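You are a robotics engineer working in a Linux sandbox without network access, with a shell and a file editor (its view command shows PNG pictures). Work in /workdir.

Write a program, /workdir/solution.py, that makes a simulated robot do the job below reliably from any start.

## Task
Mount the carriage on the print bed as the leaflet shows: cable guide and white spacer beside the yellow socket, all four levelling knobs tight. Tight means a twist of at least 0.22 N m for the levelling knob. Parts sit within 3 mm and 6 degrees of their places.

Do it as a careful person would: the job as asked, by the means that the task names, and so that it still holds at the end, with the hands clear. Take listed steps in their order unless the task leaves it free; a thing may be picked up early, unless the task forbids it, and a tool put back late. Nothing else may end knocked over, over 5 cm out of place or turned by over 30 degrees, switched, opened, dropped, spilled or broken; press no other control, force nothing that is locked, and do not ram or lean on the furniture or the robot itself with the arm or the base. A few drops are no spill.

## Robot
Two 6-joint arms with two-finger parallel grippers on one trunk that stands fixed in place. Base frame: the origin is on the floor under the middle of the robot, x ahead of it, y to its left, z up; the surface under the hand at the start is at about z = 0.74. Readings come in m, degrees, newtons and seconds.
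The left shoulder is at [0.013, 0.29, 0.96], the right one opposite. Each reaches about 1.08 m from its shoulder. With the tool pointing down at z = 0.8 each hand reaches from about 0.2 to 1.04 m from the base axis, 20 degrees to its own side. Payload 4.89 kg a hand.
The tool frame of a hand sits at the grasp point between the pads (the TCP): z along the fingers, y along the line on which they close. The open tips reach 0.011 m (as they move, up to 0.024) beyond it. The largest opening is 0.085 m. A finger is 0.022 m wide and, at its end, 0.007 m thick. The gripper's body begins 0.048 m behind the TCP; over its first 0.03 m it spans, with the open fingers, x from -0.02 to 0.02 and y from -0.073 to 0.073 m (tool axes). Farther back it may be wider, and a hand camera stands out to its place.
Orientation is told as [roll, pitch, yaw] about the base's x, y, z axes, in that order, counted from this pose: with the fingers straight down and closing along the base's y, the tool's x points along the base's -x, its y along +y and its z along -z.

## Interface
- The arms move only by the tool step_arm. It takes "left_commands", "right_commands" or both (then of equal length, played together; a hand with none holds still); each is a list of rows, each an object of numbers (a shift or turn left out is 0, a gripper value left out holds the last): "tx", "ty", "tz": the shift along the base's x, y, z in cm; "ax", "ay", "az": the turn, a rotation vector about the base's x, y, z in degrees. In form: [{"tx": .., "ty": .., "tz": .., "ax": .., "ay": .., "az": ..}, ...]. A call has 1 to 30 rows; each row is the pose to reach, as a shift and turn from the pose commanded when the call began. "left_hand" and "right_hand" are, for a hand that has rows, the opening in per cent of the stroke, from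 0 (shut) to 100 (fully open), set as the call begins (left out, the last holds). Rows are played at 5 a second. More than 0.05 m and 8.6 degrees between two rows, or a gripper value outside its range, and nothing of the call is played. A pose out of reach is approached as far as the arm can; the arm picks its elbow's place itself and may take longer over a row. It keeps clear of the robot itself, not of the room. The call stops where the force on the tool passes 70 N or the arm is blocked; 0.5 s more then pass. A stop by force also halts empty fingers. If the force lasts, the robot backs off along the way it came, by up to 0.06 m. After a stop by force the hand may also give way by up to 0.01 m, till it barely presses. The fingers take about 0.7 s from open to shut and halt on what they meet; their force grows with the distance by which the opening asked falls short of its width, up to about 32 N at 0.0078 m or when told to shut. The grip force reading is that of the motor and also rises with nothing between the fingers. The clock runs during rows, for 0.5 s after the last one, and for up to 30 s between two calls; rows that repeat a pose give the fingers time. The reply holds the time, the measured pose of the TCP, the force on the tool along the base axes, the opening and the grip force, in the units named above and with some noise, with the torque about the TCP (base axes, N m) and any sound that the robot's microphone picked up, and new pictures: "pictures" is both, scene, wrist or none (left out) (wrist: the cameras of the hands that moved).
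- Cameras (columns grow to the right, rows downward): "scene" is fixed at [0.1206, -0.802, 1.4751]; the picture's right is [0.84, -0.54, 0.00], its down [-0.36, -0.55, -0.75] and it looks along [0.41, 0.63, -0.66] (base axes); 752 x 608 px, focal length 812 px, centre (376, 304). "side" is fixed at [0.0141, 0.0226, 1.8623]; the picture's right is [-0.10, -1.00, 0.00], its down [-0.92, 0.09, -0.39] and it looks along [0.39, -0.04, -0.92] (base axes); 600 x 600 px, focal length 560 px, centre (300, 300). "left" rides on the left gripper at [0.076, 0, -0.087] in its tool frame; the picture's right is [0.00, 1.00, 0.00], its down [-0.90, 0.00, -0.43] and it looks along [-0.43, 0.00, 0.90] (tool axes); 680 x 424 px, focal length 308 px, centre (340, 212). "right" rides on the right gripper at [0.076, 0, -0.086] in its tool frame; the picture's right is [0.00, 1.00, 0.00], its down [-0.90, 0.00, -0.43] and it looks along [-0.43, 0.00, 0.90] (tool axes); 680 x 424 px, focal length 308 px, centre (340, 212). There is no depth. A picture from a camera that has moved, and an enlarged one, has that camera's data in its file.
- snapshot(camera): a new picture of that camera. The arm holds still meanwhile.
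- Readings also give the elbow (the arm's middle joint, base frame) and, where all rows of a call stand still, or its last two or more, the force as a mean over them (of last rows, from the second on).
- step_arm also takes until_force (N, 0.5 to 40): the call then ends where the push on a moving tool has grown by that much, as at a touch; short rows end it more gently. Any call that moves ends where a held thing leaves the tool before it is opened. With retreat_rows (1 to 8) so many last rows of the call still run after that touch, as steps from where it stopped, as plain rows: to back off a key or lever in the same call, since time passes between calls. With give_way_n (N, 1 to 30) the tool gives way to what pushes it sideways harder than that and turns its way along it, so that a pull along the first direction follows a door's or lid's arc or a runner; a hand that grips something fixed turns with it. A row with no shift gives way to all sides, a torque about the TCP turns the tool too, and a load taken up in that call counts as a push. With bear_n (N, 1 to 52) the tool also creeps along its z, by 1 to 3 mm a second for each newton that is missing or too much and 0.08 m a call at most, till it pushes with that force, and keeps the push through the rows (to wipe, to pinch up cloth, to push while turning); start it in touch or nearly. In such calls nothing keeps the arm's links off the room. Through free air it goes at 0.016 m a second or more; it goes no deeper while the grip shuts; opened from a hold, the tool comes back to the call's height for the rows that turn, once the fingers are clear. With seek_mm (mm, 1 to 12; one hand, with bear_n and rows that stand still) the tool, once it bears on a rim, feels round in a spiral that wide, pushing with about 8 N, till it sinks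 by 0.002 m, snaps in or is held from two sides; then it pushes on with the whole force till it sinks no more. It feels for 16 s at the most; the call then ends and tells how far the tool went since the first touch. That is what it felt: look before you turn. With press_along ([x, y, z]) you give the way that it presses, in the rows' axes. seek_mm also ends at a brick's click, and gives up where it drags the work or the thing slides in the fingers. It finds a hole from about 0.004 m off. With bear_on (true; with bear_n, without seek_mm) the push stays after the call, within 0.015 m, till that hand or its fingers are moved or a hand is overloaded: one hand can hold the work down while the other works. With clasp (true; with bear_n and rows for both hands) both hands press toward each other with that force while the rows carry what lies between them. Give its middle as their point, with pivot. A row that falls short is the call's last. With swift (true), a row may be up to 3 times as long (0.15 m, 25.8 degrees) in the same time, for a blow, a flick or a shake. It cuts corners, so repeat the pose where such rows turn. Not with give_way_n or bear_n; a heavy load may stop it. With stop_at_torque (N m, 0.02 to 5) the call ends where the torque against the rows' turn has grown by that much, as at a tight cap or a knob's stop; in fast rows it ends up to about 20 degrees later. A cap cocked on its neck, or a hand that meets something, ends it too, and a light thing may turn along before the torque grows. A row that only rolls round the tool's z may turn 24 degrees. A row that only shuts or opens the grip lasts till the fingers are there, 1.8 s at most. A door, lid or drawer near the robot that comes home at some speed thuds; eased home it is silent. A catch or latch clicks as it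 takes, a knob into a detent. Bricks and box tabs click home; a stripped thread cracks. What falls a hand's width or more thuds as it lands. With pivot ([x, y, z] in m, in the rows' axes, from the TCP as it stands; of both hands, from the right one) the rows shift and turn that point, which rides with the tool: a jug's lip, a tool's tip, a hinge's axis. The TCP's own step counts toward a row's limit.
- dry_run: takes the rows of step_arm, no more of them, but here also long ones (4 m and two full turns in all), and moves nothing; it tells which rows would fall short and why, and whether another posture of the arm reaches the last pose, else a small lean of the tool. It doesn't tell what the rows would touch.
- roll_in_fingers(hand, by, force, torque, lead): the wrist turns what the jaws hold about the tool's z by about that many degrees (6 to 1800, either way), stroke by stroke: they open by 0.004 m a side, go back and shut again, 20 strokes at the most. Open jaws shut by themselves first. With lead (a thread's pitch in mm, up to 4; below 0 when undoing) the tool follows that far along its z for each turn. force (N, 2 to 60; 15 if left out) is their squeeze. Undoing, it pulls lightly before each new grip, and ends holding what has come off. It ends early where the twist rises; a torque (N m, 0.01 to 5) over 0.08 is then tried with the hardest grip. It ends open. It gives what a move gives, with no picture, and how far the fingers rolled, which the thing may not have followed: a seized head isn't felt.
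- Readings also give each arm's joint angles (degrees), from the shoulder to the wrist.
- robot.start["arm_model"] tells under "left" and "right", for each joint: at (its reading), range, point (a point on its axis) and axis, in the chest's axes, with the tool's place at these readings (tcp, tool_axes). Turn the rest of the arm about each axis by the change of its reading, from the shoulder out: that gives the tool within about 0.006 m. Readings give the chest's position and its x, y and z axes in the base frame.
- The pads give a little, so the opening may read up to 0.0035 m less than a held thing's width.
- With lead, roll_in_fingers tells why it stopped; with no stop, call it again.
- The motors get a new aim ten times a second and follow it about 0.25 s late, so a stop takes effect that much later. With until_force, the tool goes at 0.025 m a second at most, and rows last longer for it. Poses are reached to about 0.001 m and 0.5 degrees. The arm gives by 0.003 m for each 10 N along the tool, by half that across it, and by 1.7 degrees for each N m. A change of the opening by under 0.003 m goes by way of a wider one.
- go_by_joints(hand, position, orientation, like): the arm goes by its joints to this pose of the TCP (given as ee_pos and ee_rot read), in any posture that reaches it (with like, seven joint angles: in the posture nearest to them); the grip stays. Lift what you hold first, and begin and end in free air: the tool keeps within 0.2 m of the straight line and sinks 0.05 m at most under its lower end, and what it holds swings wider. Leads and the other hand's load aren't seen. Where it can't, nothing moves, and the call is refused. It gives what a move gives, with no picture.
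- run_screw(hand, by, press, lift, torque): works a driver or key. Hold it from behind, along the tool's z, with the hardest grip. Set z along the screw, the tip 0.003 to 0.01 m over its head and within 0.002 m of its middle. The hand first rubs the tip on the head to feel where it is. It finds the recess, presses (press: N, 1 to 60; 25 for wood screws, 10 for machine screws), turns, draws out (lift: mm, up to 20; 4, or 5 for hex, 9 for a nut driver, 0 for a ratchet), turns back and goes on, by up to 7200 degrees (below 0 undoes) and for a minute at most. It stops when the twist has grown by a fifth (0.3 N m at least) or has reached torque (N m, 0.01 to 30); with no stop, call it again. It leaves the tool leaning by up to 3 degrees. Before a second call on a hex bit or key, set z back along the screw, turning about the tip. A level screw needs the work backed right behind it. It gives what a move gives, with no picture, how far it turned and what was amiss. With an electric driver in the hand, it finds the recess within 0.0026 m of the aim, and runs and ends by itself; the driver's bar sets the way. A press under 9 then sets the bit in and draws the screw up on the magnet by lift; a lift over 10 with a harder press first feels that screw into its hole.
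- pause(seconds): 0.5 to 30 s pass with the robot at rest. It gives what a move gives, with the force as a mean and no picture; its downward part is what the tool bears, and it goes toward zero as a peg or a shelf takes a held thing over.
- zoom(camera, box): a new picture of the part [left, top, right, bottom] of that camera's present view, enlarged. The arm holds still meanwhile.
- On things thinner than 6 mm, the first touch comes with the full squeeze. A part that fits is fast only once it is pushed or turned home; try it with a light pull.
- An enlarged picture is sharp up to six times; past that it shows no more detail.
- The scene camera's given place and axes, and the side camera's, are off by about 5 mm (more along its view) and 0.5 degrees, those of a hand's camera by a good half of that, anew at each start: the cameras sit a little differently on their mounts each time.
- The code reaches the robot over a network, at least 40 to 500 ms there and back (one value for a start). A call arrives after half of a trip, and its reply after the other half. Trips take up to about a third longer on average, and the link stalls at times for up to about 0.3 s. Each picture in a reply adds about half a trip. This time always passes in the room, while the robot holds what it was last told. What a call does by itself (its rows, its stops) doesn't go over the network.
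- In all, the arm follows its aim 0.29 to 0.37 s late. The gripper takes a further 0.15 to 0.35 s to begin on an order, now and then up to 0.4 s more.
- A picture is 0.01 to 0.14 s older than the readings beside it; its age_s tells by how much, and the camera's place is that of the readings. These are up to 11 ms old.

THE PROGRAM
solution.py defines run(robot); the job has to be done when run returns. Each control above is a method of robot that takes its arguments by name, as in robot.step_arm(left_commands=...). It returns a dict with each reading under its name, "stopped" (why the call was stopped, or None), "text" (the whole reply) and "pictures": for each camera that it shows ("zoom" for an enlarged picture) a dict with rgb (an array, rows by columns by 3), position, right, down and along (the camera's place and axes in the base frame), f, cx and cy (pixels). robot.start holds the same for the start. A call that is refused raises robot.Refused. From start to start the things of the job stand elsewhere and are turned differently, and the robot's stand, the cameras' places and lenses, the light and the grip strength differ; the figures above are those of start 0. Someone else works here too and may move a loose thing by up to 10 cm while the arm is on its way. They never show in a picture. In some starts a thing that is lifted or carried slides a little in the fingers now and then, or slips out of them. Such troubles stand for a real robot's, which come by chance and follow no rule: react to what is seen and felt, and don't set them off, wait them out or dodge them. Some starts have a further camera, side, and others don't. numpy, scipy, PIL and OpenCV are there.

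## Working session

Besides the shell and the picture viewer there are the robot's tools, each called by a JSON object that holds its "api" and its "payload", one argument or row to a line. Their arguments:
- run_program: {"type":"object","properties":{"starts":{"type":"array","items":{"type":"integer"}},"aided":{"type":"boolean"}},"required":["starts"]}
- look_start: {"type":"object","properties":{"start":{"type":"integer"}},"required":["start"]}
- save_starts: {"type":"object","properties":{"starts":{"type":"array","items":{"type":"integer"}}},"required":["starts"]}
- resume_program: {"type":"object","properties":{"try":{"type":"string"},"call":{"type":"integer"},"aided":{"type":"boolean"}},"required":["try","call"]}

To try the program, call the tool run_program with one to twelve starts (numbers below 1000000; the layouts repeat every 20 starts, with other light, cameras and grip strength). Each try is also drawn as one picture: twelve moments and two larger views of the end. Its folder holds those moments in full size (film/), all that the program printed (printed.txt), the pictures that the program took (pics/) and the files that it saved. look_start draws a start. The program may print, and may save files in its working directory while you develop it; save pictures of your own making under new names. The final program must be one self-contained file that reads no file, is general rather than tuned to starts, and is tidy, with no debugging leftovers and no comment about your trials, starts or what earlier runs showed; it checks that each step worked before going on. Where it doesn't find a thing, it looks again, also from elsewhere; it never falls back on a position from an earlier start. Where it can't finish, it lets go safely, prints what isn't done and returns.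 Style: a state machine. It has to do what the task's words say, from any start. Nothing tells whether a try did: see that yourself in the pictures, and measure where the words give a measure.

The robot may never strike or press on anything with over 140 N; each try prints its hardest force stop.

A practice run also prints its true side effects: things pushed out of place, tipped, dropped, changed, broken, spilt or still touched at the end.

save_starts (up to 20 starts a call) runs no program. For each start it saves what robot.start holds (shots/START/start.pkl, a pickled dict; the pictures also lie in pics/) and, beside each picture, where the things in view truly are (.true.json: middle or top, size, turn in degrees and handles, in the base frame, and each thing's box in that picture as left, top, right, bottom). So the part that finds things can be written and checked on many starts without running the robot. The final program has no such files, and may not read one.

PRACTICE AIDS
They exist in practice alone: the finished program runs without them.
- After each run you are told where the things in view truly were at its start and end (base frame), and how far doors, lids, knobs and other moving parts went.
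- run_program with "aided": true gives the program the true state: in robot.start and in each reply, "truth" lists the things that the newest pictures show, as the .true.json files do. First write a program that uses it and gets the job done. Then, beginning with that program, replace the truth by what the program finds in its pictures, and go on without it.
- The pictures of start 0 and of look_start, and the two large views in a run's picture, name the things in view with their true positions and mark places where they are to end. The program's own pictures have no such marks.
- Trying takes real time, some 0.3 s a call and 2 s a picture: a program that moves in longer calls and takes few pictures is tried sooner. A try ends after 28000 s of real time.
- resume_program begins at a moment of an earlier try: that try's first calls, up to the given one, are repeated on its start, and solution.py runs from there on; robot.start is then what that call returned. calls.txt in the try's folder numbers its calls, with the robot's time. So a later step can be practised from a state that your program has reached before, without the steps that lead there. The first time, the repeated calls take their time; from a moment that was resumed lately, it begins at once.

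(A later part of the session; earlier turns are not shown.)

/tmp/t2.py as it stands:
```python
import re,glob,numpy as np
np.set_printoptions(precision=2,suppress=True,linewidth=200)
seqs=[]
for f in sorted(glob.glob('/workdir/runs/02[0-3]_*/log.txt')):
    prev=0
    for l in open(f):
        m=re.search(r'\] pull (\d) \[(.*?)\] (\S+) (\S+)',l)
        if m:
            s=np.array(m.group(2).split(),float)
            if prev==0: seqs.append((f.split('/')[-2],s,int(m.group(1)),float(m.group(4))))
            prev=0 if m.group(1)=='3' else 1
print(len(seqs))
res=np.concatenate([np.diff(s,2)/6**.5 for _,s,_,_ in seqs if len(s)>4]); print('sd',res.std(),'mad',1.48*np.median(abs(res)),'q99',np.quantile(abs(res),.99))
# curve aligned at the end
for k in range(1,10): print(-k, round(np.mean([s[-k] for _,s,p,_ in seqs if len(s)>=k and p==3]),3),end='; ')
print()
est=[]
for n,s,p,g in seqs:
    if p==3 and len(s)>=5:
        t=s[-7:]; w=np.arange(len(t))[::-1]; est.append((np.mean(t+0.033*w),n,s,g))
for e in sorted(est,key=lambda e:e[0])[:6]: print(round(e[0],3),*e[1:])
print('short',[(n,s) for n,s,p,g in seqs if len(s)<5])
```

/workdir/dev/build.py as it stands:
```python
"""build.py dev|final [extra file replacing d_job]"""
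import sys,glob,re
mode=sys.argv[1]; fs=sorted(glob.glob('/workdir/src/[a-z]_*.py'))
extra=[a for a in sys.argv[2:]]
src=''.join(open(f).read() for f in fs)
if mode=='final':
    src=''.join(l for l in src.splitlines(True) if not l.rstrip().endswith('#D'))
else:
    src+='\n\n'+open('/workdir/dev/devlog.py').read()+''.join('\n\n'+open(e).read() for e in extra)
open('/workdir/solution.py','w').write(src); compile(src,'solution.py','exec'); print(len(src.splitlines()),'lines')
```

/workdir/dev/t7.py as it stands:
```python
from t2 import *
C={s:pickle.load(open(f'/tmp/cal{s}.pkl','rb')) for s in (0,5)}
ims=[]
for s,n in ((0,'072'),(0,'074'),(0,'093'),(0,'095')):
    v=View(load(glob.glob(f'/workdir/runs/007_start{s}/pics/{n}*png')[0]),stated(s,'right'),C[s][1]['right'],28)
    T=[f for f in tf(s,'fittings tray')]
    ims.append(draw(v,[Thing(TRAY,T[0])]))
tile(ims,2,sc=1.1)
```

```bash
cd /workdir; cat src/b_vision.py; cat /tmp/t7.py
```

```text
# ---------------------------------------------------------------- pictures

def camera_frame(picture):
    frame = np.eye(4)
    frame[:3, :3] = np.column_stack([picture[axis] for axis in ("right", "down", "along")])
    frame[:3, 3] = 1000 * np.asarray(picture["position"])
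    return frame


class View:
    """A hand camera's picture, with the hand's frame at that moment."""

    def __init__(self, picture, stated_mount, mount_error, opening):
        self.rgb = np.asarray(picture["rgb"], np.float32)
        self.focal, self.centre = picture["f"], np.array([picture["cx"], picture["cy"]])
        self.stated = camera_frame(picture)
        self.hand = self.stated @ inv(stated_mount)
        self.fingers = Thing(fingers(round(opening)), self.hand)
        self.fields = {}
        self.remount(mount_error)

    def remount(self, mount_error):
        self.camera = self.stated @ nudged(np.eye(4), mount_error)
        self.eye = self.camera[:3, 3]

    def project(self, points):
        seen = (points - self.eye) @ self.camera[:3, :3]
        return seen[..., :2] / np.maximum(seen[..., 2:], 1.0) * self.focal + self.centre

    def shows(self, points):
        pixels = self.project(points)
        return np.all((pixels > 2) & (pixels < np.array(self.rgb.shape[1::-1]) - 2), axis=-1)

    def covered_by(self, things):
        mask = np.zeros(self.rgb.shape[:2], np.uint8)
        for thing in things:
            for prism in thing.shape.prisms:
                pixels = self.project(apply(thing.frame, Shape((prism,)).skin))
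                cv2.fillConvexPoly(mask, cv2.convexHull(np.clip(pixels, -3e4, 3e4).astype(np.int32)), 1)
        return cv2.dilate(mask, np.ones((7, 7), np.uint8)) > 0

    def tinted(self, tint, known=()):
        """The tint of each pixel, with the known things painted out and NaN on the hand."""
        image = tint(*np.moveaxis(np.log(cv2.GaussianBlur(self.rgb, (0, 0), 0.7) + 8), 2, 0))
        image[self.covered_by(known)] = np.median(image)
        image[self.covered_by([self.fingers, Thing(Shape(HAND_BODY.prisms[:1]), self.hand)])] = np.nan
        return image

    def edge_field(self, blur, tint=None):
        """Edges, of all colours or of one tint, in double-angle form: about one long whatever their contrast."""
        blur = round(blur, 1)
        if (blur, tint) not in self.fields:
            image = np.log(self.rgb + 12)
            image = cv2.GaussianBlur(0.2 * tint(*np.moveaxis(image, 2, 0)) if tint else image, (0, 0), blur)
            gx, gy = (np.atleast_3d(cv2.Sobel(image, -1, *order)) * blur / 8 for order in ((1, 0), (0, 1)))
            xx, yy, xy = (gx * gx).sum(2), (gy * gy).sum(2), (gx * gy).sum(2)
            level = 3.7 * cv2.GaussianBlur(xx + yy, (0, 0), 2.5 * blur) + 0.05 ** 2
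            self.fields[blur, tint] = np.dstack([(xx - yy) / level, 2 * xy / level]).astype(np.float32)
        return self.fields[blur, tint]


def read(image, pixels, outside=np.nan):
    """The image's values at a two-dimensional array of pixel positions."""
    return cv2.remap(image, (pixels - 0.5).astype(np.float32), None, cv2.INTER_LINEAR, borderValue=(outside,) * 4)


# ---------------------------------------------------------------- finding things by their colours

@dataclass(frozen=True, eq=False)
class Pattern:
    """Pairs of points, of which the first has more of the tint than the second."""
    tint: Callable
    pairs: np.ndarray
    yaws: tuple        # at which it is tried
    cell: float        # the step of the search
    enough: float      # the least score, of 1, that counts as a match


def pairs_across(prism, inside, outside, spacing):
    """Pairs over a prism's outline; inside and outside each give a distance from it and a height."""
    rim, normals = prism.outline(spacing)
    return np.stack([rim - inside[0] * normals + inside[1] * UP, rim + outside[0] * normals + outside[1] * UP], axis=1)


def leaflet_pairs():
    front = [((7, y, 14), (-8, y, 0)) for y in np.linspace(-200, 200, 20)]
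    rise = np.tan(np.radians(LEAFLET_SLOPE))
    ends = [((z / rise, side * (LEAFLET_HALF - 5), z), (z / rise, side * (LEAFLET_HALF + 9), z))
            for side in (-1, 1) for z in (14, 28, 42, 56)]
    return np.array(front + ends)


def carriage_pairs():
    pairs = [pairs_across(Prism(0, 0, 10, 21, 0, 0), (4, 22), (12, 4), 14)]
    for x, y in WHEELS:
        ring = disc(x, y, 9, 0, 0)
        pairs += [pairs_across(ring, (0, 13), (-5.5, 13), 14), pairs_across(ring, (0, 13), (8, 4), 14)]
    bars = [((x, y * 55, 4), (x, y * 80, 4)) for x in (-85, -65, 65, 85) for y in (-1, 1)]
    return np.vstack([*pairs, bars])


def dark(red, green, blue):
    return -green / 0.5


def warm(red, green, blue):
    return np.maximum(red - np.maximum(green, np.percentile(green, 75) - 0.8), 0.2) / 0.35


def bluish(red, green, blue):
    return np.clip((blue - red - 0.35) / 0.4, 0, 1)


def pale(red, green, blue):
    white = np.minimum(red, blue)
    return np.maximum(white, np.percentile(white, 75)) / 0.35


def not_wood(red, green, blue):
    return (blue - red) / 0.2


BED_PATTERN = Pattern(dark, pairs_across(BED.prisms[0], (11, 0), (7, -3), 22), tuple(range(0, 90, 3)), 3, 0.8)
TRAY_PATTERN = Pattern(not_wood, pairs_across(TRAY.prisms[0], (4, 11), (6, 6), 22), tuple(range(0, 90, 2)), 2.5, 0.7)
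LEAFLET_PATTERN = Pattern(not_wood, leaflet_pairs(), tuple(range(-40, 41, 2)), 4, 0.75)
CARRIAGE_PATTERN = Pattern(dark, carriage_pairs(), tuple(range(0, 180, 3)), 3, 0.48)
GUIDE_PATTERN = Pattern(bluish, pairs_across(Prism(0, 0, 12, 22.5, 0, 0, 5), (4, 3), (7, 6), 7),
                        tuple(range(0, 180, 10)), 2, 0.65)
WHITE_PATTERN = Pattern(pale, pairs_across(WHITE_SPACER.prisms[0], (2.5, 15), (11, 8), 4), (0,), 1, 0.72)
ORANGE_PATTERN = Pattern(warm, pairs_across(ORANGE_SPACER.prisms[0], (2.5, 13), (11, 9), 4), (0,), 1, 0.7)
KNOB_PATTERN = Pattern(warm, pairs_across(KNOB.prisms[0], (4, 15), (8, 12), 8), (0,), 2, 0.7)


def search(view, pattern, centre, half, known=()):
    """Frames at the centre's height where the pattern matches, each with its score, the best first."""
    image = view.tinted(pattern.tint, known)
    radius = norm(pattern.pairs[..., :2], axis=-1).max()
    cells, pad = int(half / pattern.cell), int(radius / pattern.cell) + 1
    line = np.arange(-cells - pad, cells + pad + 1) * pattern.cell
    grid = np.stack([*np.meshgrid(line, line, indexing="ij"), np.zeros((len(line),) * 2)], axis=-1) + centre
    planes = {z: read(image, view.project(grid + z * UP)) for z in np.unique(pattern.pairs[..., 2])}
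    size = 2 * cells + 1
    scores = np.zeros((len(pattern.yaws), size, size), np.float32)
    for score, yaw in zip(scores, pattern.yaws):
        corners = np.rint(apply(frame_at(yaw=yaw), pattern.pairs)[..., :2] / pattern.cell).astype(int) + pad
        for corner, heights in zip(corners, pattern.pairs[..., 2]):
            more, less = (planes[z][i:i + size, j:j + size] for (i, j), z in zip(corner, heights))
            score += np.fmin(np.fmax(more - less, 0), 1) / len(pattern.pairs)
    found = []
    best = scores.max(axis=0)
    grid = grid[pad:-pad, pad:-pad]
    while best.max() >= pattern.enough and len(found) < 12:
        peak = np.unravel_index(best.argmax(), best.shape)
        near = norm(grid - grid[peak], axis=-1) < radius
        weights = np.maximum(scores[:, near] - (best[peak] - 0.1), 0)
        yaws = np.array(pattern.yaws, float)
        close = abs(yaws - yaws[scores[(..., *peak)].argmax()]) < 25
        weights[~close] = 0
        place = np.average(grid[near], axis=0, weights=weights.sum(axis=0))
        found.append((frame_at(*place, np.average(yaws, weights=weights.sum(axis=1))), float(best[peak])))
        best[near] = 0
    return found


# ---------------------------------------------------------------- measuring things by their edges

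def refine(view, thing, spread, axes=np.eye(3), others=(), coarsest=2.0, tint=None):
    """Slide a thing's edges onto those in the picture; gives the thing and how well they agree, 0 to 1.

    spread: how far it may be off, in shifts along and turns about the axes; zero holds that fixed.
    """
    spread = np.asarray(spread, float)
    basis = (block_diag(axes, axes) * spread)[:, spread > 0]
    count = basis.shape[1]
    moves = np.array(list(product((0, -1, 1), repeat=count)))
    offset, agreement = np.zeros(count), 0.0
    pixels_per_mm = view.focal / norm(thing.middle - view.eye)
    for step in coarsest / 2 ** np.arange(round(np.log2(coarsest * 8)) + 1):
        frame = nudged(thing.frame, basis @ offset)
        own, directions = thing.shape.edges(apply(inv(frame), view.eye))
        points = apply(frame, own)
        visible = view.shows(points) & ~hidden(points, view.eye, [thing.at(frame), view.fingers, *others])
        if visible.sum() < 25:
            return thing, 0.0
        own, directions = own[visible], directions[visible]
        field = view.edge_field(max(1.0, 0.7 * max(step, 0.25) * pixels_per_mm), tint)
        for _ in range(5):
            frame = nudged(thing.frame, basis @ offset)
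            pixels = view.project(apply(frame, own))
            along = view.project(apply(frame, own + 0.1 * directions)) - pixels
            angle = np.arctan2(along[:, 0], -along[:, 1])
            slopes = np.stack([view.project(apply(nudged(frame, 0.01 * column), own)) - pixels
                               for column in basis.T], axis=-1) / 0.01
            across = np.cos(angle)[:, None] * slopes[:, 0] + np.sin(angle)[:, None] * slopes[:, 1]
            stiffness = across.T @ across / len(own) / (step * pixels_per_mm) ** 2 + 2 * np.eye(count)
            values, vectors = np.linalg.eigh(stiffness)
            trials = moves @ (0.7 * vectors / np.sqrt(values)).T
            seen = read(field, pixels + np.einsum("pij,tj->tpi", slopes, trials), 0.0)
            scores = np.minimum(seen[..., 0] * np.cos(2 * angle) + seen[..., 1] * np.sin(2 * angle), 1).mean(axis=1)
            best = np.argmax(scores - 0.01 * np.sum((offset + trials) ** 2, axis=1))
            offset, agreement = offset + trials[best], float(scores[best])
            if best == 0:
                break
    return thing.at(nudged(thing.frame, basis @ offset)), agreement


# ---------------------------------------------------------------- measuring the bed by its white line

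LINE_NORMALS = np.repeat([heading(90 * side) for side in range(4)], 60, axis=0)
LINE_POINTS = (LINE_HALF * LINE_NORMALS + LINE_HEIGHT * UP
               + np.tile(np.linspace(-97, 97, 60), 4)[:, None] * np.cross(UP, LINE_NORMALS))


def firmness(index):
    """How many of these points of the line fix the bed in its less well fixed direction."""
    return int(np.count_nonzero(LINE_NORMALS[index, :2].round(), axis=0).min())


def contrast_of(bright, ground):
    return np.nan_to_num((bright - ground) / (ground + 15), nan=-1)


def trace_line(view, bed, span, others=()):
    """Which points of the line are seen within the span of where they should be, and at which pixels."""
    points, normals = apply(bed, LINE_POINTS), LINE_NORMALS @ bed[:3, :3].T
    reach = round(10 * span)
    offsets = np.arange(-reach - 70, reach + 26) / 10
    red = cv2.GaussianBlur(view.rgb[..., 0], (0, 0), 0.7)
    profiles = read(red, view.project(points[:, None] + offsets[:, None] * normals[:, None]))
    # Each window runs, in tenths of a mm, from 7 mm inside a place where the line may be to 2.5 mm outside it.
    windows = np.lib.stride_tricks.sliding_window_view(profiles, 96, axis=1)
    inside, outside = windows[..., 48:51].min(axis=-1), windows[..., 90:93].min(axis=-1)
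    flanks = np.maximum(windows[..., :50].max(axis=-1) if span > 3 else inside, outside)
    contrast = contrast_of(windows[..., 70], flanks)
    # The bed's bright edge looks like the line, but has the line 4 mm inside it.
    twin = contrast_of(windows[..., 24:37].max(axis=-1), np.maximum(windows[..., :13].min(axis=-1), inside))
    contrast[twin > 0.25] = -1
    ranking = np.minimum(contrast, 0.6) - offsets[70:-25] / 50 if span > 3 else contrast
    best = (np.arange(len(points)), ranking.argmax(axis=1))
    good = (contrast[best] > 0.25) & (best[1] > 1) & (best[1] < 2 * reach - 1)
    good &= ~hidden(points, view.eye, [view.fingers, *others])
    core = np.nan_to_num(windows[best][:, 55:86])
    weights = np.maximum(core - (core.max(axis=1) + np.nan_to_num(flanks[best]))[:, None] / 2, 0) + 1e-6
    offset = offsets[best[1] + 70] + weights @ np.arange(-15, 16) / 10 / weights.sum(axis=1)
    return np.flatnonzero(good), view.project(points + offset[:, None] * normals)[good]


def line_misses(view, bed, traced):
    """How far, in mm as seen, the traced points lie beside the line."""
    index, pixels = traced
    points = apply(bed, LINE_POINTS[index])
    expected = view.project(points)
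    along = view.project(apply(bed, LINE_POINTS[index] + np.cross(UP, LINE_NORMALS[index]))) - expected
    miss = pixels - expected
    across = (miss[:, 0] * along[:, 1] - miss[:, 1] * along[:, 0]) / norm(along, axis=1)
    return across * norm(points - view.eye, axis=1) / view.focal


def fit_bed(view, bed, others=(), spans=(15, 6, 3, 1.5), sink=0.0):
    """The bed's frame, and the points of the line that agree with it."""
    spread = np.array([spans[0], spans[0], sink, 0, 0, spans[0] / 2])
    step = np.zeros(6)
    for span in spans:
        traced = trace_line(view, nudged(bed, step * spread), span, others)
        step = least_squares(lambda s: np.r_[line_misses(view, nudged(bed, s * spread), traced), 0.2 * s], step,
                             loss="soft_l1" if span > 4 else "cauchy", f_scale=0.3).x
    bed = nudged(bed, step * spread)
    return bed, traced[0][abs(line_misses(view, bed, traced)) < 0.4]


def calibrate(views, bed):
    """The bed's frame and the camera's mount error that explain all views, or None if they disagree."""
    traces = [trace_line(view, fit_bed(view, bed, spans=(15, 6, 4), sink=10)[0], 3) for view in views]

    def frame(values):
        return nudged(bed, np.r_[values[:3], 0, 0, values[3]])

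    def misses(values):
        for view in views:
            view.remount(values[4:])
        return [line_misses(view, frame(values), traced) for view, traced in zip(views, traces)]

    values = np.zeros(10)
    for loss, scale in (("soft_l1", 0.7), ("cauchy", 0.2)):
        values = least_squares(lambda v: np.concatenate([*misses(v), 0.02 * v]), values, loss=loss, f_scale=scale).x
        misses(values)
        traces = [trace_line(view, frame(values), 2) for view in views]
    agreeing = sum(np.sum(abs(miss) < 0.3) >= 50 for miss in misses(values))
    log('calib', stance_of(frame(values)), values[4:], [int(np.sum(abs(m) < 0.3)) for m in misses(values)])  #D
    return (frame(values), values[4:]) if agreeing >= len(views) - 1 else None


def turned_to_socket(view, bed):
    """The bed's frame turned by quarters till the yellow socket is in its place, or None if that is not seen."""
    patch = np.array([[(SOCKET.x + x, SOCKET.y + y, SOCKET.high) for x in (-5, 0, 5)] for y in (-3, 0)])
    image = view.tinted(lambda red, green, blue: (red + green) / 2 - blue)
    frames = [bed @ frame_at(yaw=90 * quarter) for quarter in range(4)]
    yellow = [np.nan_to_num(read(image, view.project(apply(frame, patch)))).mean() for frame in frames]
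    log('socket', np.array(yellow))  #D
    return frames[int(np.argmax(yellow))] if max(yellow) > max(0.5, sorted(yellow)[-2] + 0.3) else None
from runv import *
def leaning(view, part, leans):
    fits=[]
    for rise,lean in leans:
        start=part.along_sight(view.eye,rise)
        turned=start.at(nudged(start.frame,np.r_[0,0,0,lean,0]))
        start=turned.at(nudged(turned.frame,np.r_[start.middle-turned.middle,0,0,0]))
        fits.append(refine(view,start,(8,8,12,10,10,8*part.shows_yaw),coarsest=4))
    return fits
L=[(4,l) for l in ((0,0),(20,0),(-20,0),(0,20),(0,-20))]
ims=[]
for name in sys.argv[1:]:
    R=run_views(name); Lg=open(f'/workdir/runs/{name}/log.txt').read().split('\n')
    ns=[int(Lg[i-1].split()[2]) for i,l in enumerate(Lg) if 'still there' in l and 'not where' in Lg[i+1]]
    for n in ns[:3]:
        d=R[n]; v=get(R,n); sc=scene_of(d); part=min(sc.loose,key=lambda p:norm(p.middle[:2]-d['stance'][:2]))
        t=time.time(); fits=leaning(v,part,L); best=max(fits,key=fit_quality)
        mid=apply(best[0].frame,[0,11.5,7.5]) if part.kind is THE_GUIDE else best[0].middle
        th=min(d['truth'],key=lambda t:norm(1000*np.array(t['centre'])-mid))
        print(name,n,part.kind.name,f'{time.time()-t:.0f}s',np.array([f[1] for f in fits]),'tilt',round(tilt_of(best[0].frame)),th['tilt'],1000*np.array(th['centre'])-mid,flush=True)
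        ims.append(draw(v,[best[0]]))
tile(ims,4,sc=0.6)
```

```bash
cd /workdir; cat src/a_geometry.py; cat src/c_hand.py
```

```text
"""Mount the carriage on the print bed as the leaflet shows.

Lengths are in mm and angles in degrees; the robot's own units are met in Hand and View only.
A frame is a 4 x 4 matrix. A stance is [x, y, z, yaw, pitch, roll] of a hand's grasp point; its yaw
is not wrapped, so it also tells how the wrist is wound. At a stance with all angles zero the fingers
point down, close along y, and the camera stands out toward -x.
"""
import heapq
from dataclasses import dataclass, replace
from enum import Enum, auto
from functools import lru_cache, partial
from itertools import islice, product
from typing import Callable

import cv2
import numpy as np
from numpy.linalg import inv, norm
from scipy.linalg import block_diag
from scipy.optimize import least_squares
from scipy.spatial.transform import Rotation


class Trouble(Exception):
    """Something did not go as planned."""


# ---------------------------------------------------------------- frames and solids

UP = np.array([0.0, 0.0, 1.0])


def frame_at(x=0.0, y=0.0, z=0.0, yaw=0.0, pitch=0.0, roll=0.0):
    frame = np.eye(4)
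    frame[:3, :3] = Rotation.from_euler("ZYX", [yaw, pitch, roll], degrees=True).as_matrix()
    frame[:3, 3] = x, y, z
    return frame


def stance_of(frame):
    return np.r_[frame[:3, 3], Rotation.from_matrix(frame[:3, :3]).as_euler("ZYX", degrees=True)]


def yaw_of(frame):
    return np.degrees(np.arctan2(frame[1, 0], frame[0, 0]))


def tilt_of(frame):
    return np.degrees(np.arccos(np.clip(frame[2, 2], -1, 1)))


def apply(frame, points):
    return np.asarray(points, float) @ frame[:3, :3].T + frame[:3, 3]


def nudged(frame, step):
    """The frame shifted by step[:3] and turned about its origin by the rotation vector step[3:]."""
    moved = frame.copy()
    moved[:3, :3] = Rotation.from_rotvec(step[3:], degrees=True).as_matrix() @ frame[:3, :3]
    moved[:3, 3] += step[:3]
    return moved


def shifted(stance, shift):
    return stance + np.r_[shift, 0, 0, 0]


def raised(stance, height):
    return shifted(stance, height * UP)


def on_sight(eye, point, height):
    """Where the line from the eye through the point is at this height."""
    return eye + (point - eye) * (height - eye[2]) / (point[2] - eye[2])


def unit(vector):
    return vector / norm(vector)


def wrap(angle, period=360.0):
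    return (angle + period / 2) % period - period / 2


def heading(yaw):
    return np.array([np.cos(np.radians(yaw)), np.sin(np.radians(yaw)), 0.0])


@dataclass(frozen=True)
class Prism:
    """An upright box with rounded corners; with a wall, only a rim of that thickness."""
    x: float
    y: float
    half_x: float
    half_y: float
    low: float
    high: float
    radius: float = 0.5
    wall: float = 0.0

    def side_distance(self, points):
        dx = abs(points[..., 0] - self.x) - self.half_x + self.radius
        dy = abs(points[..., 1] - self.y) - self.half_y + self.radius
        return np.hypot(np.maximum(dx, 0), np.maximum(dy, 0)) + np.minimum(np.maximum(dx, dy), 0) - self.radius

    def distance(self, points):
        side = self.side_distance(points)
        if self.wall:
            side = abs(side + self.wall / 2) - self.wall / 2
        up = np.maximum(self.low - points[..., 2], points[..., 2] - self.high)
        return np.hypot(np.maximum(side, 0), np.maximum(up, 0)) + np.minimum(np.maximum(side, up), 0)

    def outline(self, spacing):
        """Points round the outline at height zero, and their outward normals."""
        signs = [(1, 1), (-1, 1), (-1, -1), (1, -1)]
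        corners = np.array([(self.x + a * (self.half_x - self.radius), self.y + b * (self.half_y - self.radius), 0)
                            for a, b in signs])
        centres, angles = [], []
        for quarter, (corner, following) in enumerate(zip(corners, np.roll(corners, -1, axis=0))):
            for share in evenly(max(1, round(np.pi / 2 * self.radius / spacing))):
                centres.append(corner)
                angles.append(90 * (quarter + share))
            for share in evenly(round(norm(following - corner) / spacing)):
                centres.append(corner + share * (following - corner))
                angles.append(90 * (quarter + 1))
        normals = np.array([heading(angle) for angle in angles])
        return np.array(centres) + self.radius * normals, normals


def evenly(count):
    return (np.arange(count) + 0.5) / max(count, 1)


def disc(x, y, radius, low, high):
    return Prism(x, y, radius, radius, low, high, radius)


@dataclass(frozen=True)
class Shape:
    """Prisms with bevelled rims, and the mouths (x, y, z, radius) of the holes through them."""
    prisms: tuple
    holes: tuple = ()
    bevel: float = 0.0

    def distance(self, points):
        return np.min([prism.distance(points) for prism in self.prisms], axis=0)

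    @property
    def height(self):
        return max(prism.high for prism in self.prisms)

    @property
    @lru_cache(maxsize=None)
    def skin(self):
        """Points all over the sides, closer together on small prisms."""
        points = []
        for prism in self.prisms:
            spacing = max(3.0, min(prism.half_x, prism.half_y) / 2)
            levels = np.linspace(prism.low, prism.high, 2 + int((prism.high - prism.low) / (4 * spacing)))
            points += [prism.outline(spacing)[0] + z * UP for z in levels]
        return np.vstack(points)

    @property
    def span(self):
        return norm(self.skin[:, :2], axis=1).max()

    def edges(self, eye):
        """Points and directions along the rims, the holes and the contours as seen from the eye."""
        spacing = 0.6 + self.span / 60
        points, directions = [], []
        for prism in self.prisms:
            rim, normals = prism.outline(spacing)
            for z, inward in ((prism.low, 1), (prism.high, -1)):
                free = self.distance(rim + 0.5 * normals + (z + 0.5 * inward) * UP) > 0
                points.append((rim + z * UP + self.bevel * (inward * UP - normals))[free])
                directions.append(np.cross(UP, normals[free]))
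            facing = np.sum((eye - rim) * normals, axis=1) > 0
            levels = prism.low + (prism.high - prism.low) * evenly(round((prism.high - prism.low) / spacing))
            for i in np.flatnonzero(facing != np.roll(facing, 1)):
                points.append((rim[i] + rim[i - 1]) / 2 + levels[:, None] * UP)
                directions.append(np.tile(UP, (len(levels), 1)))
        for x, y, z, radius in self.holes:
            rim, normals = disc(x, y, radius, z, z).outline(0.6)
            points.append(rim + z * UP)
            directions.append(np.cross(UP, normals))
        return np.vstack(points), np.vstack(directions)


@dataclass(eq=False)
class Thing:
    shape: Shape
    frame: np.ndarray

    @property
    def place(self):
        return self.frame[:3, 3]

    @property
    def middle(self):
        return apply(self.frame, UP * self.shape.height / 2)

    @property
    def skin(self):
        return apply(self.frame, self.shape.skin)

    def distance(self, points):
        return self.shape.distance(apply(inv(self.frame), points))

    def at(self, frame):
        return replace(self, frame=frame)

    def along_sight(self, eye, rise):
        """The thing that much higher, on the line of sight from the eye."""
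        return self.at(frame_at(*(on_sight(eye, self.middle, self.middle[2] + rise) - self.middle)) @ self.frame)


class Obstacles:
    def __init__(self, things):
        self.things = things
        self.skin = np.vstack([thing.skin for thing in things])

    def gap(self, *movers):
        """The least distance from any of the movers to any obstacle."""
        skin = np.vstack([mover.skin for mover in movers])
        return min(*(mover.distance(self.skin).min() for mover in movers),
                   *(thing.distance(skin).min() for thing in self.things))


def hidden(points, eye, things):
    """Which points do the things hide from the eye?"""
    ranges = norm(eye - points, axis=1)
    gone, covered = np.full(len(points), 0.5), np.zeros(len(points), bool)
    for _ in range(30):
        going = ~covered & (gone < ranges)
        sights = points[going] + (gone / ranges)[going, None] * (eye - points[going])
        room = np.min([thing.distance(sights) + 1.2 * thing.shape.bevel for thing in things], axis=0)
        covered[going] = room < -0.15
        gone[going] += np.maximum(room, np.minimum(0.5 * gone[going], 2.5))
    return covered


# ---------------------------------------------------------------- the things of the job

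TABLE_GUESS = 740.0
BED_THICKNESS = 7.0
TRAY_FLOOR = 4.0
LINE_HALF, LINE_HEIGHT = 105.37, 0.8      # the white line printed round the bed
STUD_TOP = 35.7
STUDS = ((-80, 80), (80, 80), (80, -80), (-80, -80))      # the first is beside the socket
SOCKET = Prism(-49, 102, 9, 6, 0, 8)
CARRIAGE_SEAT, KNOB_SEAT = 18.0, 22.0
THREAD_PITCH, THREAD_LENGTH = 0.8, 4.8
WHEELS = tuple(product((-30, 30), (-45, 45)))
LEAFLET_HALF, LEAFLET_SLOPE = 210.0, 63.0

BED = Shape((Prism(0, 0, 110, 110, -BED_THICKNESS, 0), SOCKET, *(disc(x, y, 2.5, 0, STUD_TOP) for x, y in STUDS)))
TABLE = Shape((Prism(700, 0, 600, 900, -100, 0),))
TRAY = Shape((Prism(0, 0, 125, 125, 0, 12, radius=14, wall=4.5), Prism(0, 0, 122, 122, 0, TRAY_FLOOR, 11)), bevel=0.8)
# With a margin all round; its x runs up the slope.
LEAFLET = Shape((Prism(152, 0, 155, LEAFLET_HALF + 9, -6, 9), Prism(200, 0, 100, LEAFLET_HALF + 9, -150, 0)))
GUIDE = Shape((Prism(0, 0.5, 12, 11.5, 0, 3, 2.5), Prism(0, 23, 12, 11, 0, 3),
               Prism(-8.5, 24, 3.5, 10, 0, 15, 1), Prism(8.5, 24, 3.5, 10, 0, 15, 1)),
              ((0, 0, 0, 2.9), (0, 0, 3, 2.9)))
WHITE_SPACER = Shape((disc(0, 0, 7.9, 0, 15),), ((0, 0, 0, 3.1), (0, 0, 15, 3.1)), 0.15)
ORANGE_SPACER = Shape((disc(0, 0, 7.9, 0, 18),), ((0, 0, 0, 3.1), (0, 0, 18, 3.1)), 0.15)
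KNOB = Shape((disc(0, 0, 19.7, 3.8, 15), disc(0, 0, 6.8, 0, 3.8)), ((0, 0, 0, 3), (0, 0, 15, 3.4)))
CARRIAGE = Shape((Prism(0, -80, 93, 13, 0, 4, 6), Prism(0, 80, 93, 13, 0, 4, 6), Prism(0, 0, 44, 67, 0, 4),
                  Prism(0, 0, 10, 21, 4, 22, 1), *(disc(x, y, 12, 7, 13) for x, y in WHEELS)),
                 tuple((x, y, 4, 3.1) for x, y in STUDS))

FINGER_HALF = 11.0


def finger_length(opening):
    """How far the tips reach beyond the grasp point."""
    return float(np.interp(opening, [17, 30, 47, 65, 85], [24.2, 23.5, 21.2, 17.2, 10.8]))


@lru_cache(maxsize=None)
def fingers(opening):
    inner, tip = opening / 2, -finger_length(opening)
    return Shape(tuple(prism for side in (-1, 1) for prism in (
        Prism(0, side * (inner + 3.5), FINGER_HALF, 3.5, tip, tip + 38),
        Prism(0, side * (inner + 12), 9, 4.5, tip + 16, tip + 38),
        Prism(0, side * (inner + 17), 19.5, 15, tip + 38, 60))))


# Palm, gripper body, camera and wrist.
HAND_BODY = Shape((Prism(0, 0, 20, 70, 48, 90, 10), disc(0, 0, 45, 66, 160),
                   Prism(-72, 0, 34, 25, 72, 135, 5), disc(0, 0, 62, 160, 300)))


# ---------------------------------------------------------------- the arms

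WRIST_BACK = 242.5      # from the grasp point to the wrist
WRIST_LINK = 100.0      # from the wrist to the forearm's end
ARM_OFFSET = 133.0      # from the wrist to the plane in which the arm bends
ARM_LENGTH = 808.0
WRIST_LINKS = Shape((Prism(35, 0, 85, 45, -45, 45, 20), disc(WRIST_LINK, 0, 60, -55, ARM_OFFSET + 60)))
WRIST_PLAY = 160.0      # how far the hand is turned out of that plane, either way
FULL_OPENING = 85.5
ROW_KEYS = ("tx", "ty", "tz", "ax", "ay", "az")
STILL = np.zeros(6)


def between(start, end, shift=40.0, turn=8.0):
    """Stances from after the start up to the end, in steps no longer than those given."""
    change = end - start
    count = int(np.ceil(max(norm(change[:3]) / shift, norm(change[3:]) / turn, 1e-6)))
    return list(start + change * np.arange(1, count + 1)[:, None] / count)


def along(route, **steps):
    return [stance for start, end in zip(route, route[1:]) for stance in between(start, end, **steps)]


def held_at(load, stance):
    """Where a load is when the hand is at this stance."""
    return load.at(frame_at(*stance) @ load.frame)


class Hand:
    """One arm with its gripper, its camera and its load, which is kept in the hand's frame."""

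    def __init__(self, robot, side):
        self.robot, self.side = robot, side
        self.outward = 1 if side == "left" else -1
        start = robot.start
        self.shoulder = 1000 * (np.array(start["arm_model"][side]["point"][0]) @ np.array(start["chest axes"])
                                + start["chest position"])
        self.note(start)
        self.lens = start["pictures"][side]
        self.picture_size = np.array(np.shape(self.lens["rgb"])[1::-1])
        self.stated_mount = inv(self.frame) @ camera_frame(self.lens)
        self.mount_error = np.zeros(6)
        self.bed_height = None      # by this arm's readings, once its camera is calibrated
        self.load = None

    def note(self, reply):
        self.reply = reply
        roll, pitch, yaw = self.reading("ee_rot")
        joints = self.reading("joint angles")
        wound = self.outward * (joints[-1] - joints[0])
        self.stance = np.r_[1000 * self.reading("ee_pos"), wound + wrap(yaw - wound), pitch, roll]
        self.frame = frame_at(*self.stance)
        self.width = 1000 * float(self.reading("width"))
        trace(self)  #D

    def reading(self, name):
        return np.asarray(self.reply[f"{self.side}_{name}"], float)

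    def pan(self, stance):
        """The heading of the arm's plane, and how far out in it and how high the wrist is."""
        x, y, z = apply(frame_at(*stance), WRIST_BACK * UP) - self.shoulder
        out = np.sqrt(max(x * x + y * y - ARM_OFFSET ** 2, 0))
        return np.degrees(np.arctan2(y, x) + self.outward * np.arctan2(ARM_OFFSET, out)), out, z

    def may_reach(self, stance):
        pan, out, up = self.pan(stance)
        return (out > np.interp(up, [50, 140], [250, 185]) and np.hypot(out - WRIST_LINK, up) < ARM_LENGTH
                and abs(stance[3] - pan) < WRIST_PLAY)

    def stance_for(self, frame):
        """The stance for a frame, with the wrist wound as little as possible."""
        stance = stance_of(frame)
        pan = self.pan(stance)[0]
        stance[3] = pan + wrap(stance[3] - pan)
        return stance

    def within_reach(self, stance):
        """The stance, moved toward or away from the shoulder as far as is needed."""
        outward = np.r_[(stance[:3] - self.shoulder)[:2], 0]
        stances = [shifted(stance, outward * share) for share in sorted(np.linspace(-0.4, 0.4, 41), key=abs)]
        return next(filter(self.may_reach, stances), stance)

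    @property
    def carried(self):
        return held_at(self.load, self.stance)

    def correct_load_height(self, change):
        """Take the load to be that much higher than was thought, on the camera's line of sight."""
        part = self.carried.along_sight(apply(self.frame, self.stated_mount[:3, 3]), change)
        self.load = part.at(inv(self.frame) @ part.frame)

    def body(self, stance, opening):
        """The fingers, the hand and the links of the wrist at a stance."""
        frame, leftward = frame_at(*stance), heading(self.pan(stance)[0] + 90)
        back, side = unit(np.cross(frame[:3, 2], leftward)), self.outward * leftward
        wrist = frame_at(*apply(frame, WRIST_BACK * UP))
        wrist[:3, :3] = np.column_stack([back, np.cross(side, back), side])
        return [Thing(fingers(round(opening)), frame), Thing(HAND_BODY, frame), Thing(WRIST_LINKS, wrist)]

    def solids(self, stance):
        """The hand as it is now, with its load, at another stance."""
        return self.body(stance, self.width) + ([held_at(self.load, stance)] if self.load else [])

    def step_to(self, stance):
        """Shift and rotation vector from the present stance to another; the turn may exceed half a circle."""
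        turn = Rotation.from_matrix((frame_at(*stance) @ inv(self.frame))[:3, :3]).as_rotvec(degrees=True)
        if abs(turn[2] - (stance[3] - self.stance[3])) > 180:
            turn -= 360 * unit(turn)
        return np.r_[stance[:3] - self.stance[:3], turn]

    def steps_to(self, stances):
        return [self.step_to(stance) for stance in stances]

    def commands(self, steps):
        rows = [dict(zip(ROW_KEYS, map(float, (*step[:3] / 10, *step[3:])))) for step in steps]
        return {f"{self.side}_commands": rows}

    def reaches(self, route):
        """Ask the robot whether the arm can pass through these stances."""
        steps = self.steps_to(along([self.stance, *route], shift=400, turn=90))
        text = self.robot.dry_run(**self.commands(steps))["text"]
        log('   dry', route[-1], text[text.find('(row'):][:110]) if "fall short" in text else None  #D
        return "fall short" not in text

    def play(self, steps, opening=None, **options):
        """Play rows; tells whether the call was stopped."""
        if opening is not None:
            options[f"{self.side}_hand"] = 100 * min(opening / FULL_OPENING, 1.0)
        self.note(self.robot.step_arm(**self.commands(steps), **options))
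        if self.load and self.width < 6:
            self.load = None
            raise Trouble("the part slipped out of the fingers")
        return bool(self.reply["stopped"])

    def go(self, *route, opening=None):
        """Move through free air."""
        stances = along([self.stance, *route]) + [route[-1]] * 2
        for first in range(0, len(stances), 20):
            if self.play(self.steps_to(stances[first:first + 20]), opening):
                raise Trouble(f"the {self.side} hand was stopped on its way")
        if norm((self.stance - route[-1])[:3]) > 8:
            raise Trouble(f"the {self.side} hand fell short of its aim")

    def settle(self, stance, tolerance, points=(-25 * UP,)):
        """Correct the stance till these points of the hand's frame stand within the tolerance, seen from above."""
        for _ in range(7):
            self.go(stance)
            miss = norm((apply(self.frame, points) - apply(frame_at(*stance), points))[:, :2], axis=1).max()
            if miss < tolerance:
                break
        log('settle', _ + 1, miss)  #D

    def feel(self, stance, force=4.0):
        """Move slowly toward a stance, and stop at a touch."""
        step = max(3.0, norm((stance - self.stance)[:3]) / 28)
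        self.play(self.steps_to(between(self.stance, stance, step) + [stance]), until_force=force)

    def seek(self):
        """Press the load down and feel round for the stud."""
        self.play([STILL] * 3, bear_n=8, seek_mm=3, press_along=[0, 0, -1])

    def twist(self, angle, opening, step=24.0, lead=0.0, **options):
        """Set the fingers, give them time, and turn about the upright; tells whether that was stopped."""
        end = np.array([0, 0, lead * angle / 360, 0, 0, angle])
        return self.play([STILL] * 5 + between(STILL, end, turn=step), opening, **options)

    def wring(self, angle):
        """Turn a little about the upright; gives the torque against that."""
        self.play([np.array([0, 0, 0, 0, 0, share * angle]) for share in (1 / 3, 2 / 3, 1, 1, 1)])
        return -np.sign(angle) * self.reading("ft_torque")[2]

    def grip(self, opening):
        self.play([STILL], opening)

    def release(self, opening):
        self.load = None
        self.grip(opening)

    def pixels(self, stance, points):
        seen = apply(inv(frame_at(*stance) @ self.stated_mount), points)
        return seen[:, :2] / np.maximum(seen[:, 2:], 1.0) * self.lens["f"] + (self.lens["cx"], self.lens["cy"])

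    def would_see(self, stance, points, things):
        pixels = self.pixels(stance, points)
        eye = (frame_at(*stance) @ self.stated_mount)[:3, 3]
        return np.all((pixels > 15) & (pixels < self.picture_size - 15), axis=1) & ~hidden(points, eye, things)

    def look(self, points=None):
        """A picture; with points, one enlarged to hold just those."""
        if points is None:
            name, reply = self.side, self.robot.snapshot(camera=self.side)
        else:
            pixels = self.pixels(self.stance, points)
            low = np.clip(pixels.min(axis=0) - 25, 0, self.picture_size - 40)
            high = np.clip(pixels.max(axis=0) + 25, low + 40, self.picture_size)
            name, reply = "zoom", self.robot.zoom(camera=self.side, box=[int(edge) for edge in (*low, *high)])
        keep(None, self, reply)  #D
        return View(reply["pictures"][name], self.stated_mount, self.mount_error, self.width)
```

```bash
cd /workdir; python dev/build.py final; cat dev/devlog.py; cat dev/exp025.py; cat dev/runv.py; ls runs | tail -50 | tr '\n' ' '; grep -h "load" runs/024_start*/log.txt | head -8
```

```text
1601 lines
np.set_printoptions(precision=2, suppress=True, linewidth=220)
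import warnings; warnings.simplefilter('always')
_T = [0.0, 0]
def log(*a):
    with open('log.txt', 'a') as f: print('[%.0f]' % _T[0], *[round(x, 2) if isinstance(x, float) else x for x in a], file=f)
def trace(hand):
    r = hand.reply
    _T[0] = r['time']
    odd = [l for l in r['text'].split('\n') if not l.startswith(('left_', 'right_', 'chest', 'time', 'left joints', 'right joints', 'truth')) and l.strip()]
    if odd and r['time'] > 0: log('   >>', ' | '.join(odd)[:230].replace("; the commanded pose now lies on the row's line, as far along as the tool got", '').replace('; the commanded pose is now the measured one', '').replace('the force on the tool changed by as much as was asked', 'touch'))
_N = [0]
_TRUTH = [None]
def keep(view, hand, reply):
    import pickle
    _N[0] += 1
    _TRUTH[0] = reply.get('truth')
    log('PIC', _N[0], hand.side, hand.stance, hand.width)
    job = _JOB[0]
    fr = lambda t: t and t.frame
    with open('views.pkl', 'ab') as f:
        pickle.dump(dict(n=_N[0], side=hand.side, mount=hand.stated_mount, error=hand.mount_error, width=hand.width, load=hand.load and (hand.load.kind.name, hand.load.frame),
                         truth=_TRUTH[0], bed=fr(job.scene.bed), leaflet=fr(job.scene.leaflet), trays=[t.frame for t in job.scene.trays], stance=hand.stance,
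                         loose=[(p.kind.name, p.frame) for p in job.scene.loose], done=[STEPS.index(s) for s in job.scene.done]), f)
def brief(part, frame):
    f = inv(frame) @ part.frame
    return np.r_[apply(inv(frame), part.middle), np.degrees(np.arctan2(f[0, 2], f[2, 2]))].round(1)
def log_load(hand, view, steady, a, slid, b):
    t = ''
    if _TRUTH[0]:
        th = min(_TRUTH[0], key=lambda t: norm(1000 * np.array(t['centre']) - hand.carried.middle))
        mid = hand.carried.middle if hand.load.kind is not THE_GUIDE else apply(hand.carried.frame, [0, 11.5, 7.5])
        t = ('TRUE-was', ((1000 * np.array(th['centre']) - mid) @ view.hand[:3, :3]).round(1), th['tilt'])
    w = brief(hand.carried, hand.frame)
    log('load', w, 'steady', (brief(steady, view.hand) - w).round(1), a, 'slid', (brief(slid, view.hand) - w).round(1), b, *t)
_JOB = [None]
def run(robot):
    _JOB[0] = Job(robot)
    _JOB[0].run()
# practice only: let things fall during the carry
_carry = Job.carry
_R = []
_dropped = {}
def _dropping_carry(self):
    if not _R: _R.append(np.random.default_rng(int(abs(self.robot.start['left_ee_pos'][0] * 1e4) + abs(self.robot.start['right_ee_pos'][1] * 1e6))))
    rng, step, hand = _R[0], self.step, self.hand
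    if step not in _dropped:
        _dropped[step] = int(rng.random() < (0.6 if step.kind is THE_GUIDE else 0.25))
    if _dropped[step] and not self.misses and (plan := self.best_mount()):
        _dropped[step] -= 1
        route = route_to(self.scene, hand, over_stud(step, plan, OVER_STUDS))
        st = along([hand.stance, *route]); k = int(rng.integers(1, len(st)))
        if k > 30: hand.go(*st[:k - 20]); st = st[k - 20:]; k = 20
        hand.play(hand.steps_to(st[:k]))
        log('DROP', step, k, len(st), hand.stance)
        hand.play(hand.steps_to(st[k:k + 2] + [st[k:k + 2][-1]] * 3) if rng.random() < 0.5 else [STILL] * 4, hand.width + 8)
        hand.grip(0)
        hand.load = None
        raise Trouble('dropped, fingers at %.1f' % hand.width)
    return _carry(self)
Job.carry = _dropping_carry
from lib import *
import os
def run_views(name):
    D=f'/workdir/runs/{name}/'
    fs=[f for f in sorted(glob.glob(D+'pics/*.png')) if not os.path.basename(f).startswith('000')]
    out={}
    with open(D+'views.pkl','rb') as f:
        for p in fs:
            try: d=pickle.load(f)
            except EOFError: break
            d['file']=p; out[d['n']]=d
    return out
def get(R,n):
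    d=R[n]; return View(load(d['file']),d['mount'],d['error'],d['width'])
if __name__=='__main__':
    R=run_views(sys.argv[1]); ims=[draw(get(R,int(n)),[]) for n in sys.argv[4:]]
    tile(ims,int(sys.argv[2]),sc=float(sys.argv[3]))
def scene_of(d):
    sc=Scene(); sc.bed=Thing(BED,d['bed']) if d['bed'] is not None else None
    sc.leaflet=Thing(LEAFLET,d['leaflet']) if d['leaflet'] is not None else None
    sc.trays=[Thing(TRAY,f) for f in d['trays']]; K={k.name:k for k in KINDS}
    sc.loose=[Part(K[n].shape,f,K[n]) for n,f in d['loose']]; sc.done=[STEPS[i] for i in d['done']]
    return sc
def load_of(d,v):
    K={k.name:k for k in KINDS}
    return [Part(K[d['load'][0]].shape,v.hand@d['load'][1],K[d['load'][0]])] if d['load'] else []
def line_pic(R,n,bed=None):
    d=R[n]; v=get(R,n); sc=scene_of(d); bed=sc.bed.frame if bed is None else bed; oth=[*sc.landmarks,*load_of(d,v)]
    im=draw(v,[]); P=apply(bed,LINE_POINTS); ok=v.shows(P)&~hidden(P,v.eye,[v.fingers,*oth])
    for u in v.project(P[ok]): cv2.circle(im,(int(u[0]),int(u[1])),1,(255,0,255),-1)
    for u in trace_line(v,bed,8,oth)[1]: cv2.circle(im,(int(u[0]),int(u[1])),1,(0,255,0),-1)
    return im
021_start13 021_start14 021_start16 021_start17 021_start18 021_start19 021_start4 021_start8 022_start20 022_start21 022_start24 022_start25 022_start28 022_start31 022_start33 022_start36 022_start37 022_start38 023_start22 023_start23 023_start26 023_start27 023_start29 023_start30 023_start32 023_start34 023_start35 023_start39 023_start41 023_start44 024_start102 024_start103 024_start106 024_start107 024_start109 024_start110 024_start111 024_start112 024_start114 024_start115 024_start116 024_start118 025_start1 025_start13 025_start14 025_start16 025_start17 025_start18 025_start4 025_start8 [131] load [-23.9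   0.  -21.7   0. ] steady [ 0.1 -0.   0.6 -0.3] 0.4 slid [-0.1 -0.   0.8 -0.9] 0.4 TRUE-was [-0.3 -0.1  0.3] 0
[194] load [  5.2  -0.  -22.5  -0. ] steady [ 1.4 -0.3  0.4 -0.5] 0.36 slid [ 1.5 -0.3  0.5 -1.3] 0.35 TRUE-was [ 0.6 -0.1  0.7] 2
[244] load [ -0.2  -0.  -20.4  -0. ] steady [ 0.6 -0.4  0.5 -0.1] 0.39 slid [ 2.  -0.3 -1.2  5.1] 0.4 TRUE-was [-0.3 -0.   0.5] 0
[294] load [ -0.8   0.  -18.4  -0. ] steady [ 0.6 -0.2  0.  -0.1] 0.4 slid [ 0.5 -0.3 -0.1 -0.2] 0.41 TRUE-was [-0.4 -0.1  0.2] 1
[346] load [  0.9  -0.  -19.6  -0. ] steady [ 0.6 -0.2 -0.2 -0.1] 0.43 slid [ 1.4 -0.2 -1.3  2.3] 0.43 TRUE-was [-1.  -0.1  0.4] 0
[464] load [ -0.   -0.  -20.7   0. ] steady [-0.4  0.3  0.7  0.5] 0.43 slid [-0.4  0.3  1.1  0.3] 0.45 TRUE-was [-0.5 -0.2  0.8] 0
[532] load [  0.7  -0.  -20.7   0. ] steady [ 1.1 -0.2  0.   0.2] 0.47 slid [ 0.9 -0.1  0.2  0.6] 0.46 TRUE-was [ 0.1 -0.   0.5] 0
[712] load [ -1.2   0.  -19.4   0. ] steady [ 0.6 -0.1  0.1 -0. ] 0.41 slid [ 0.6 -0.1 -0.1 -0.2] 0.41 TRUE-was [-0.7  0.  -0.1] 1
```

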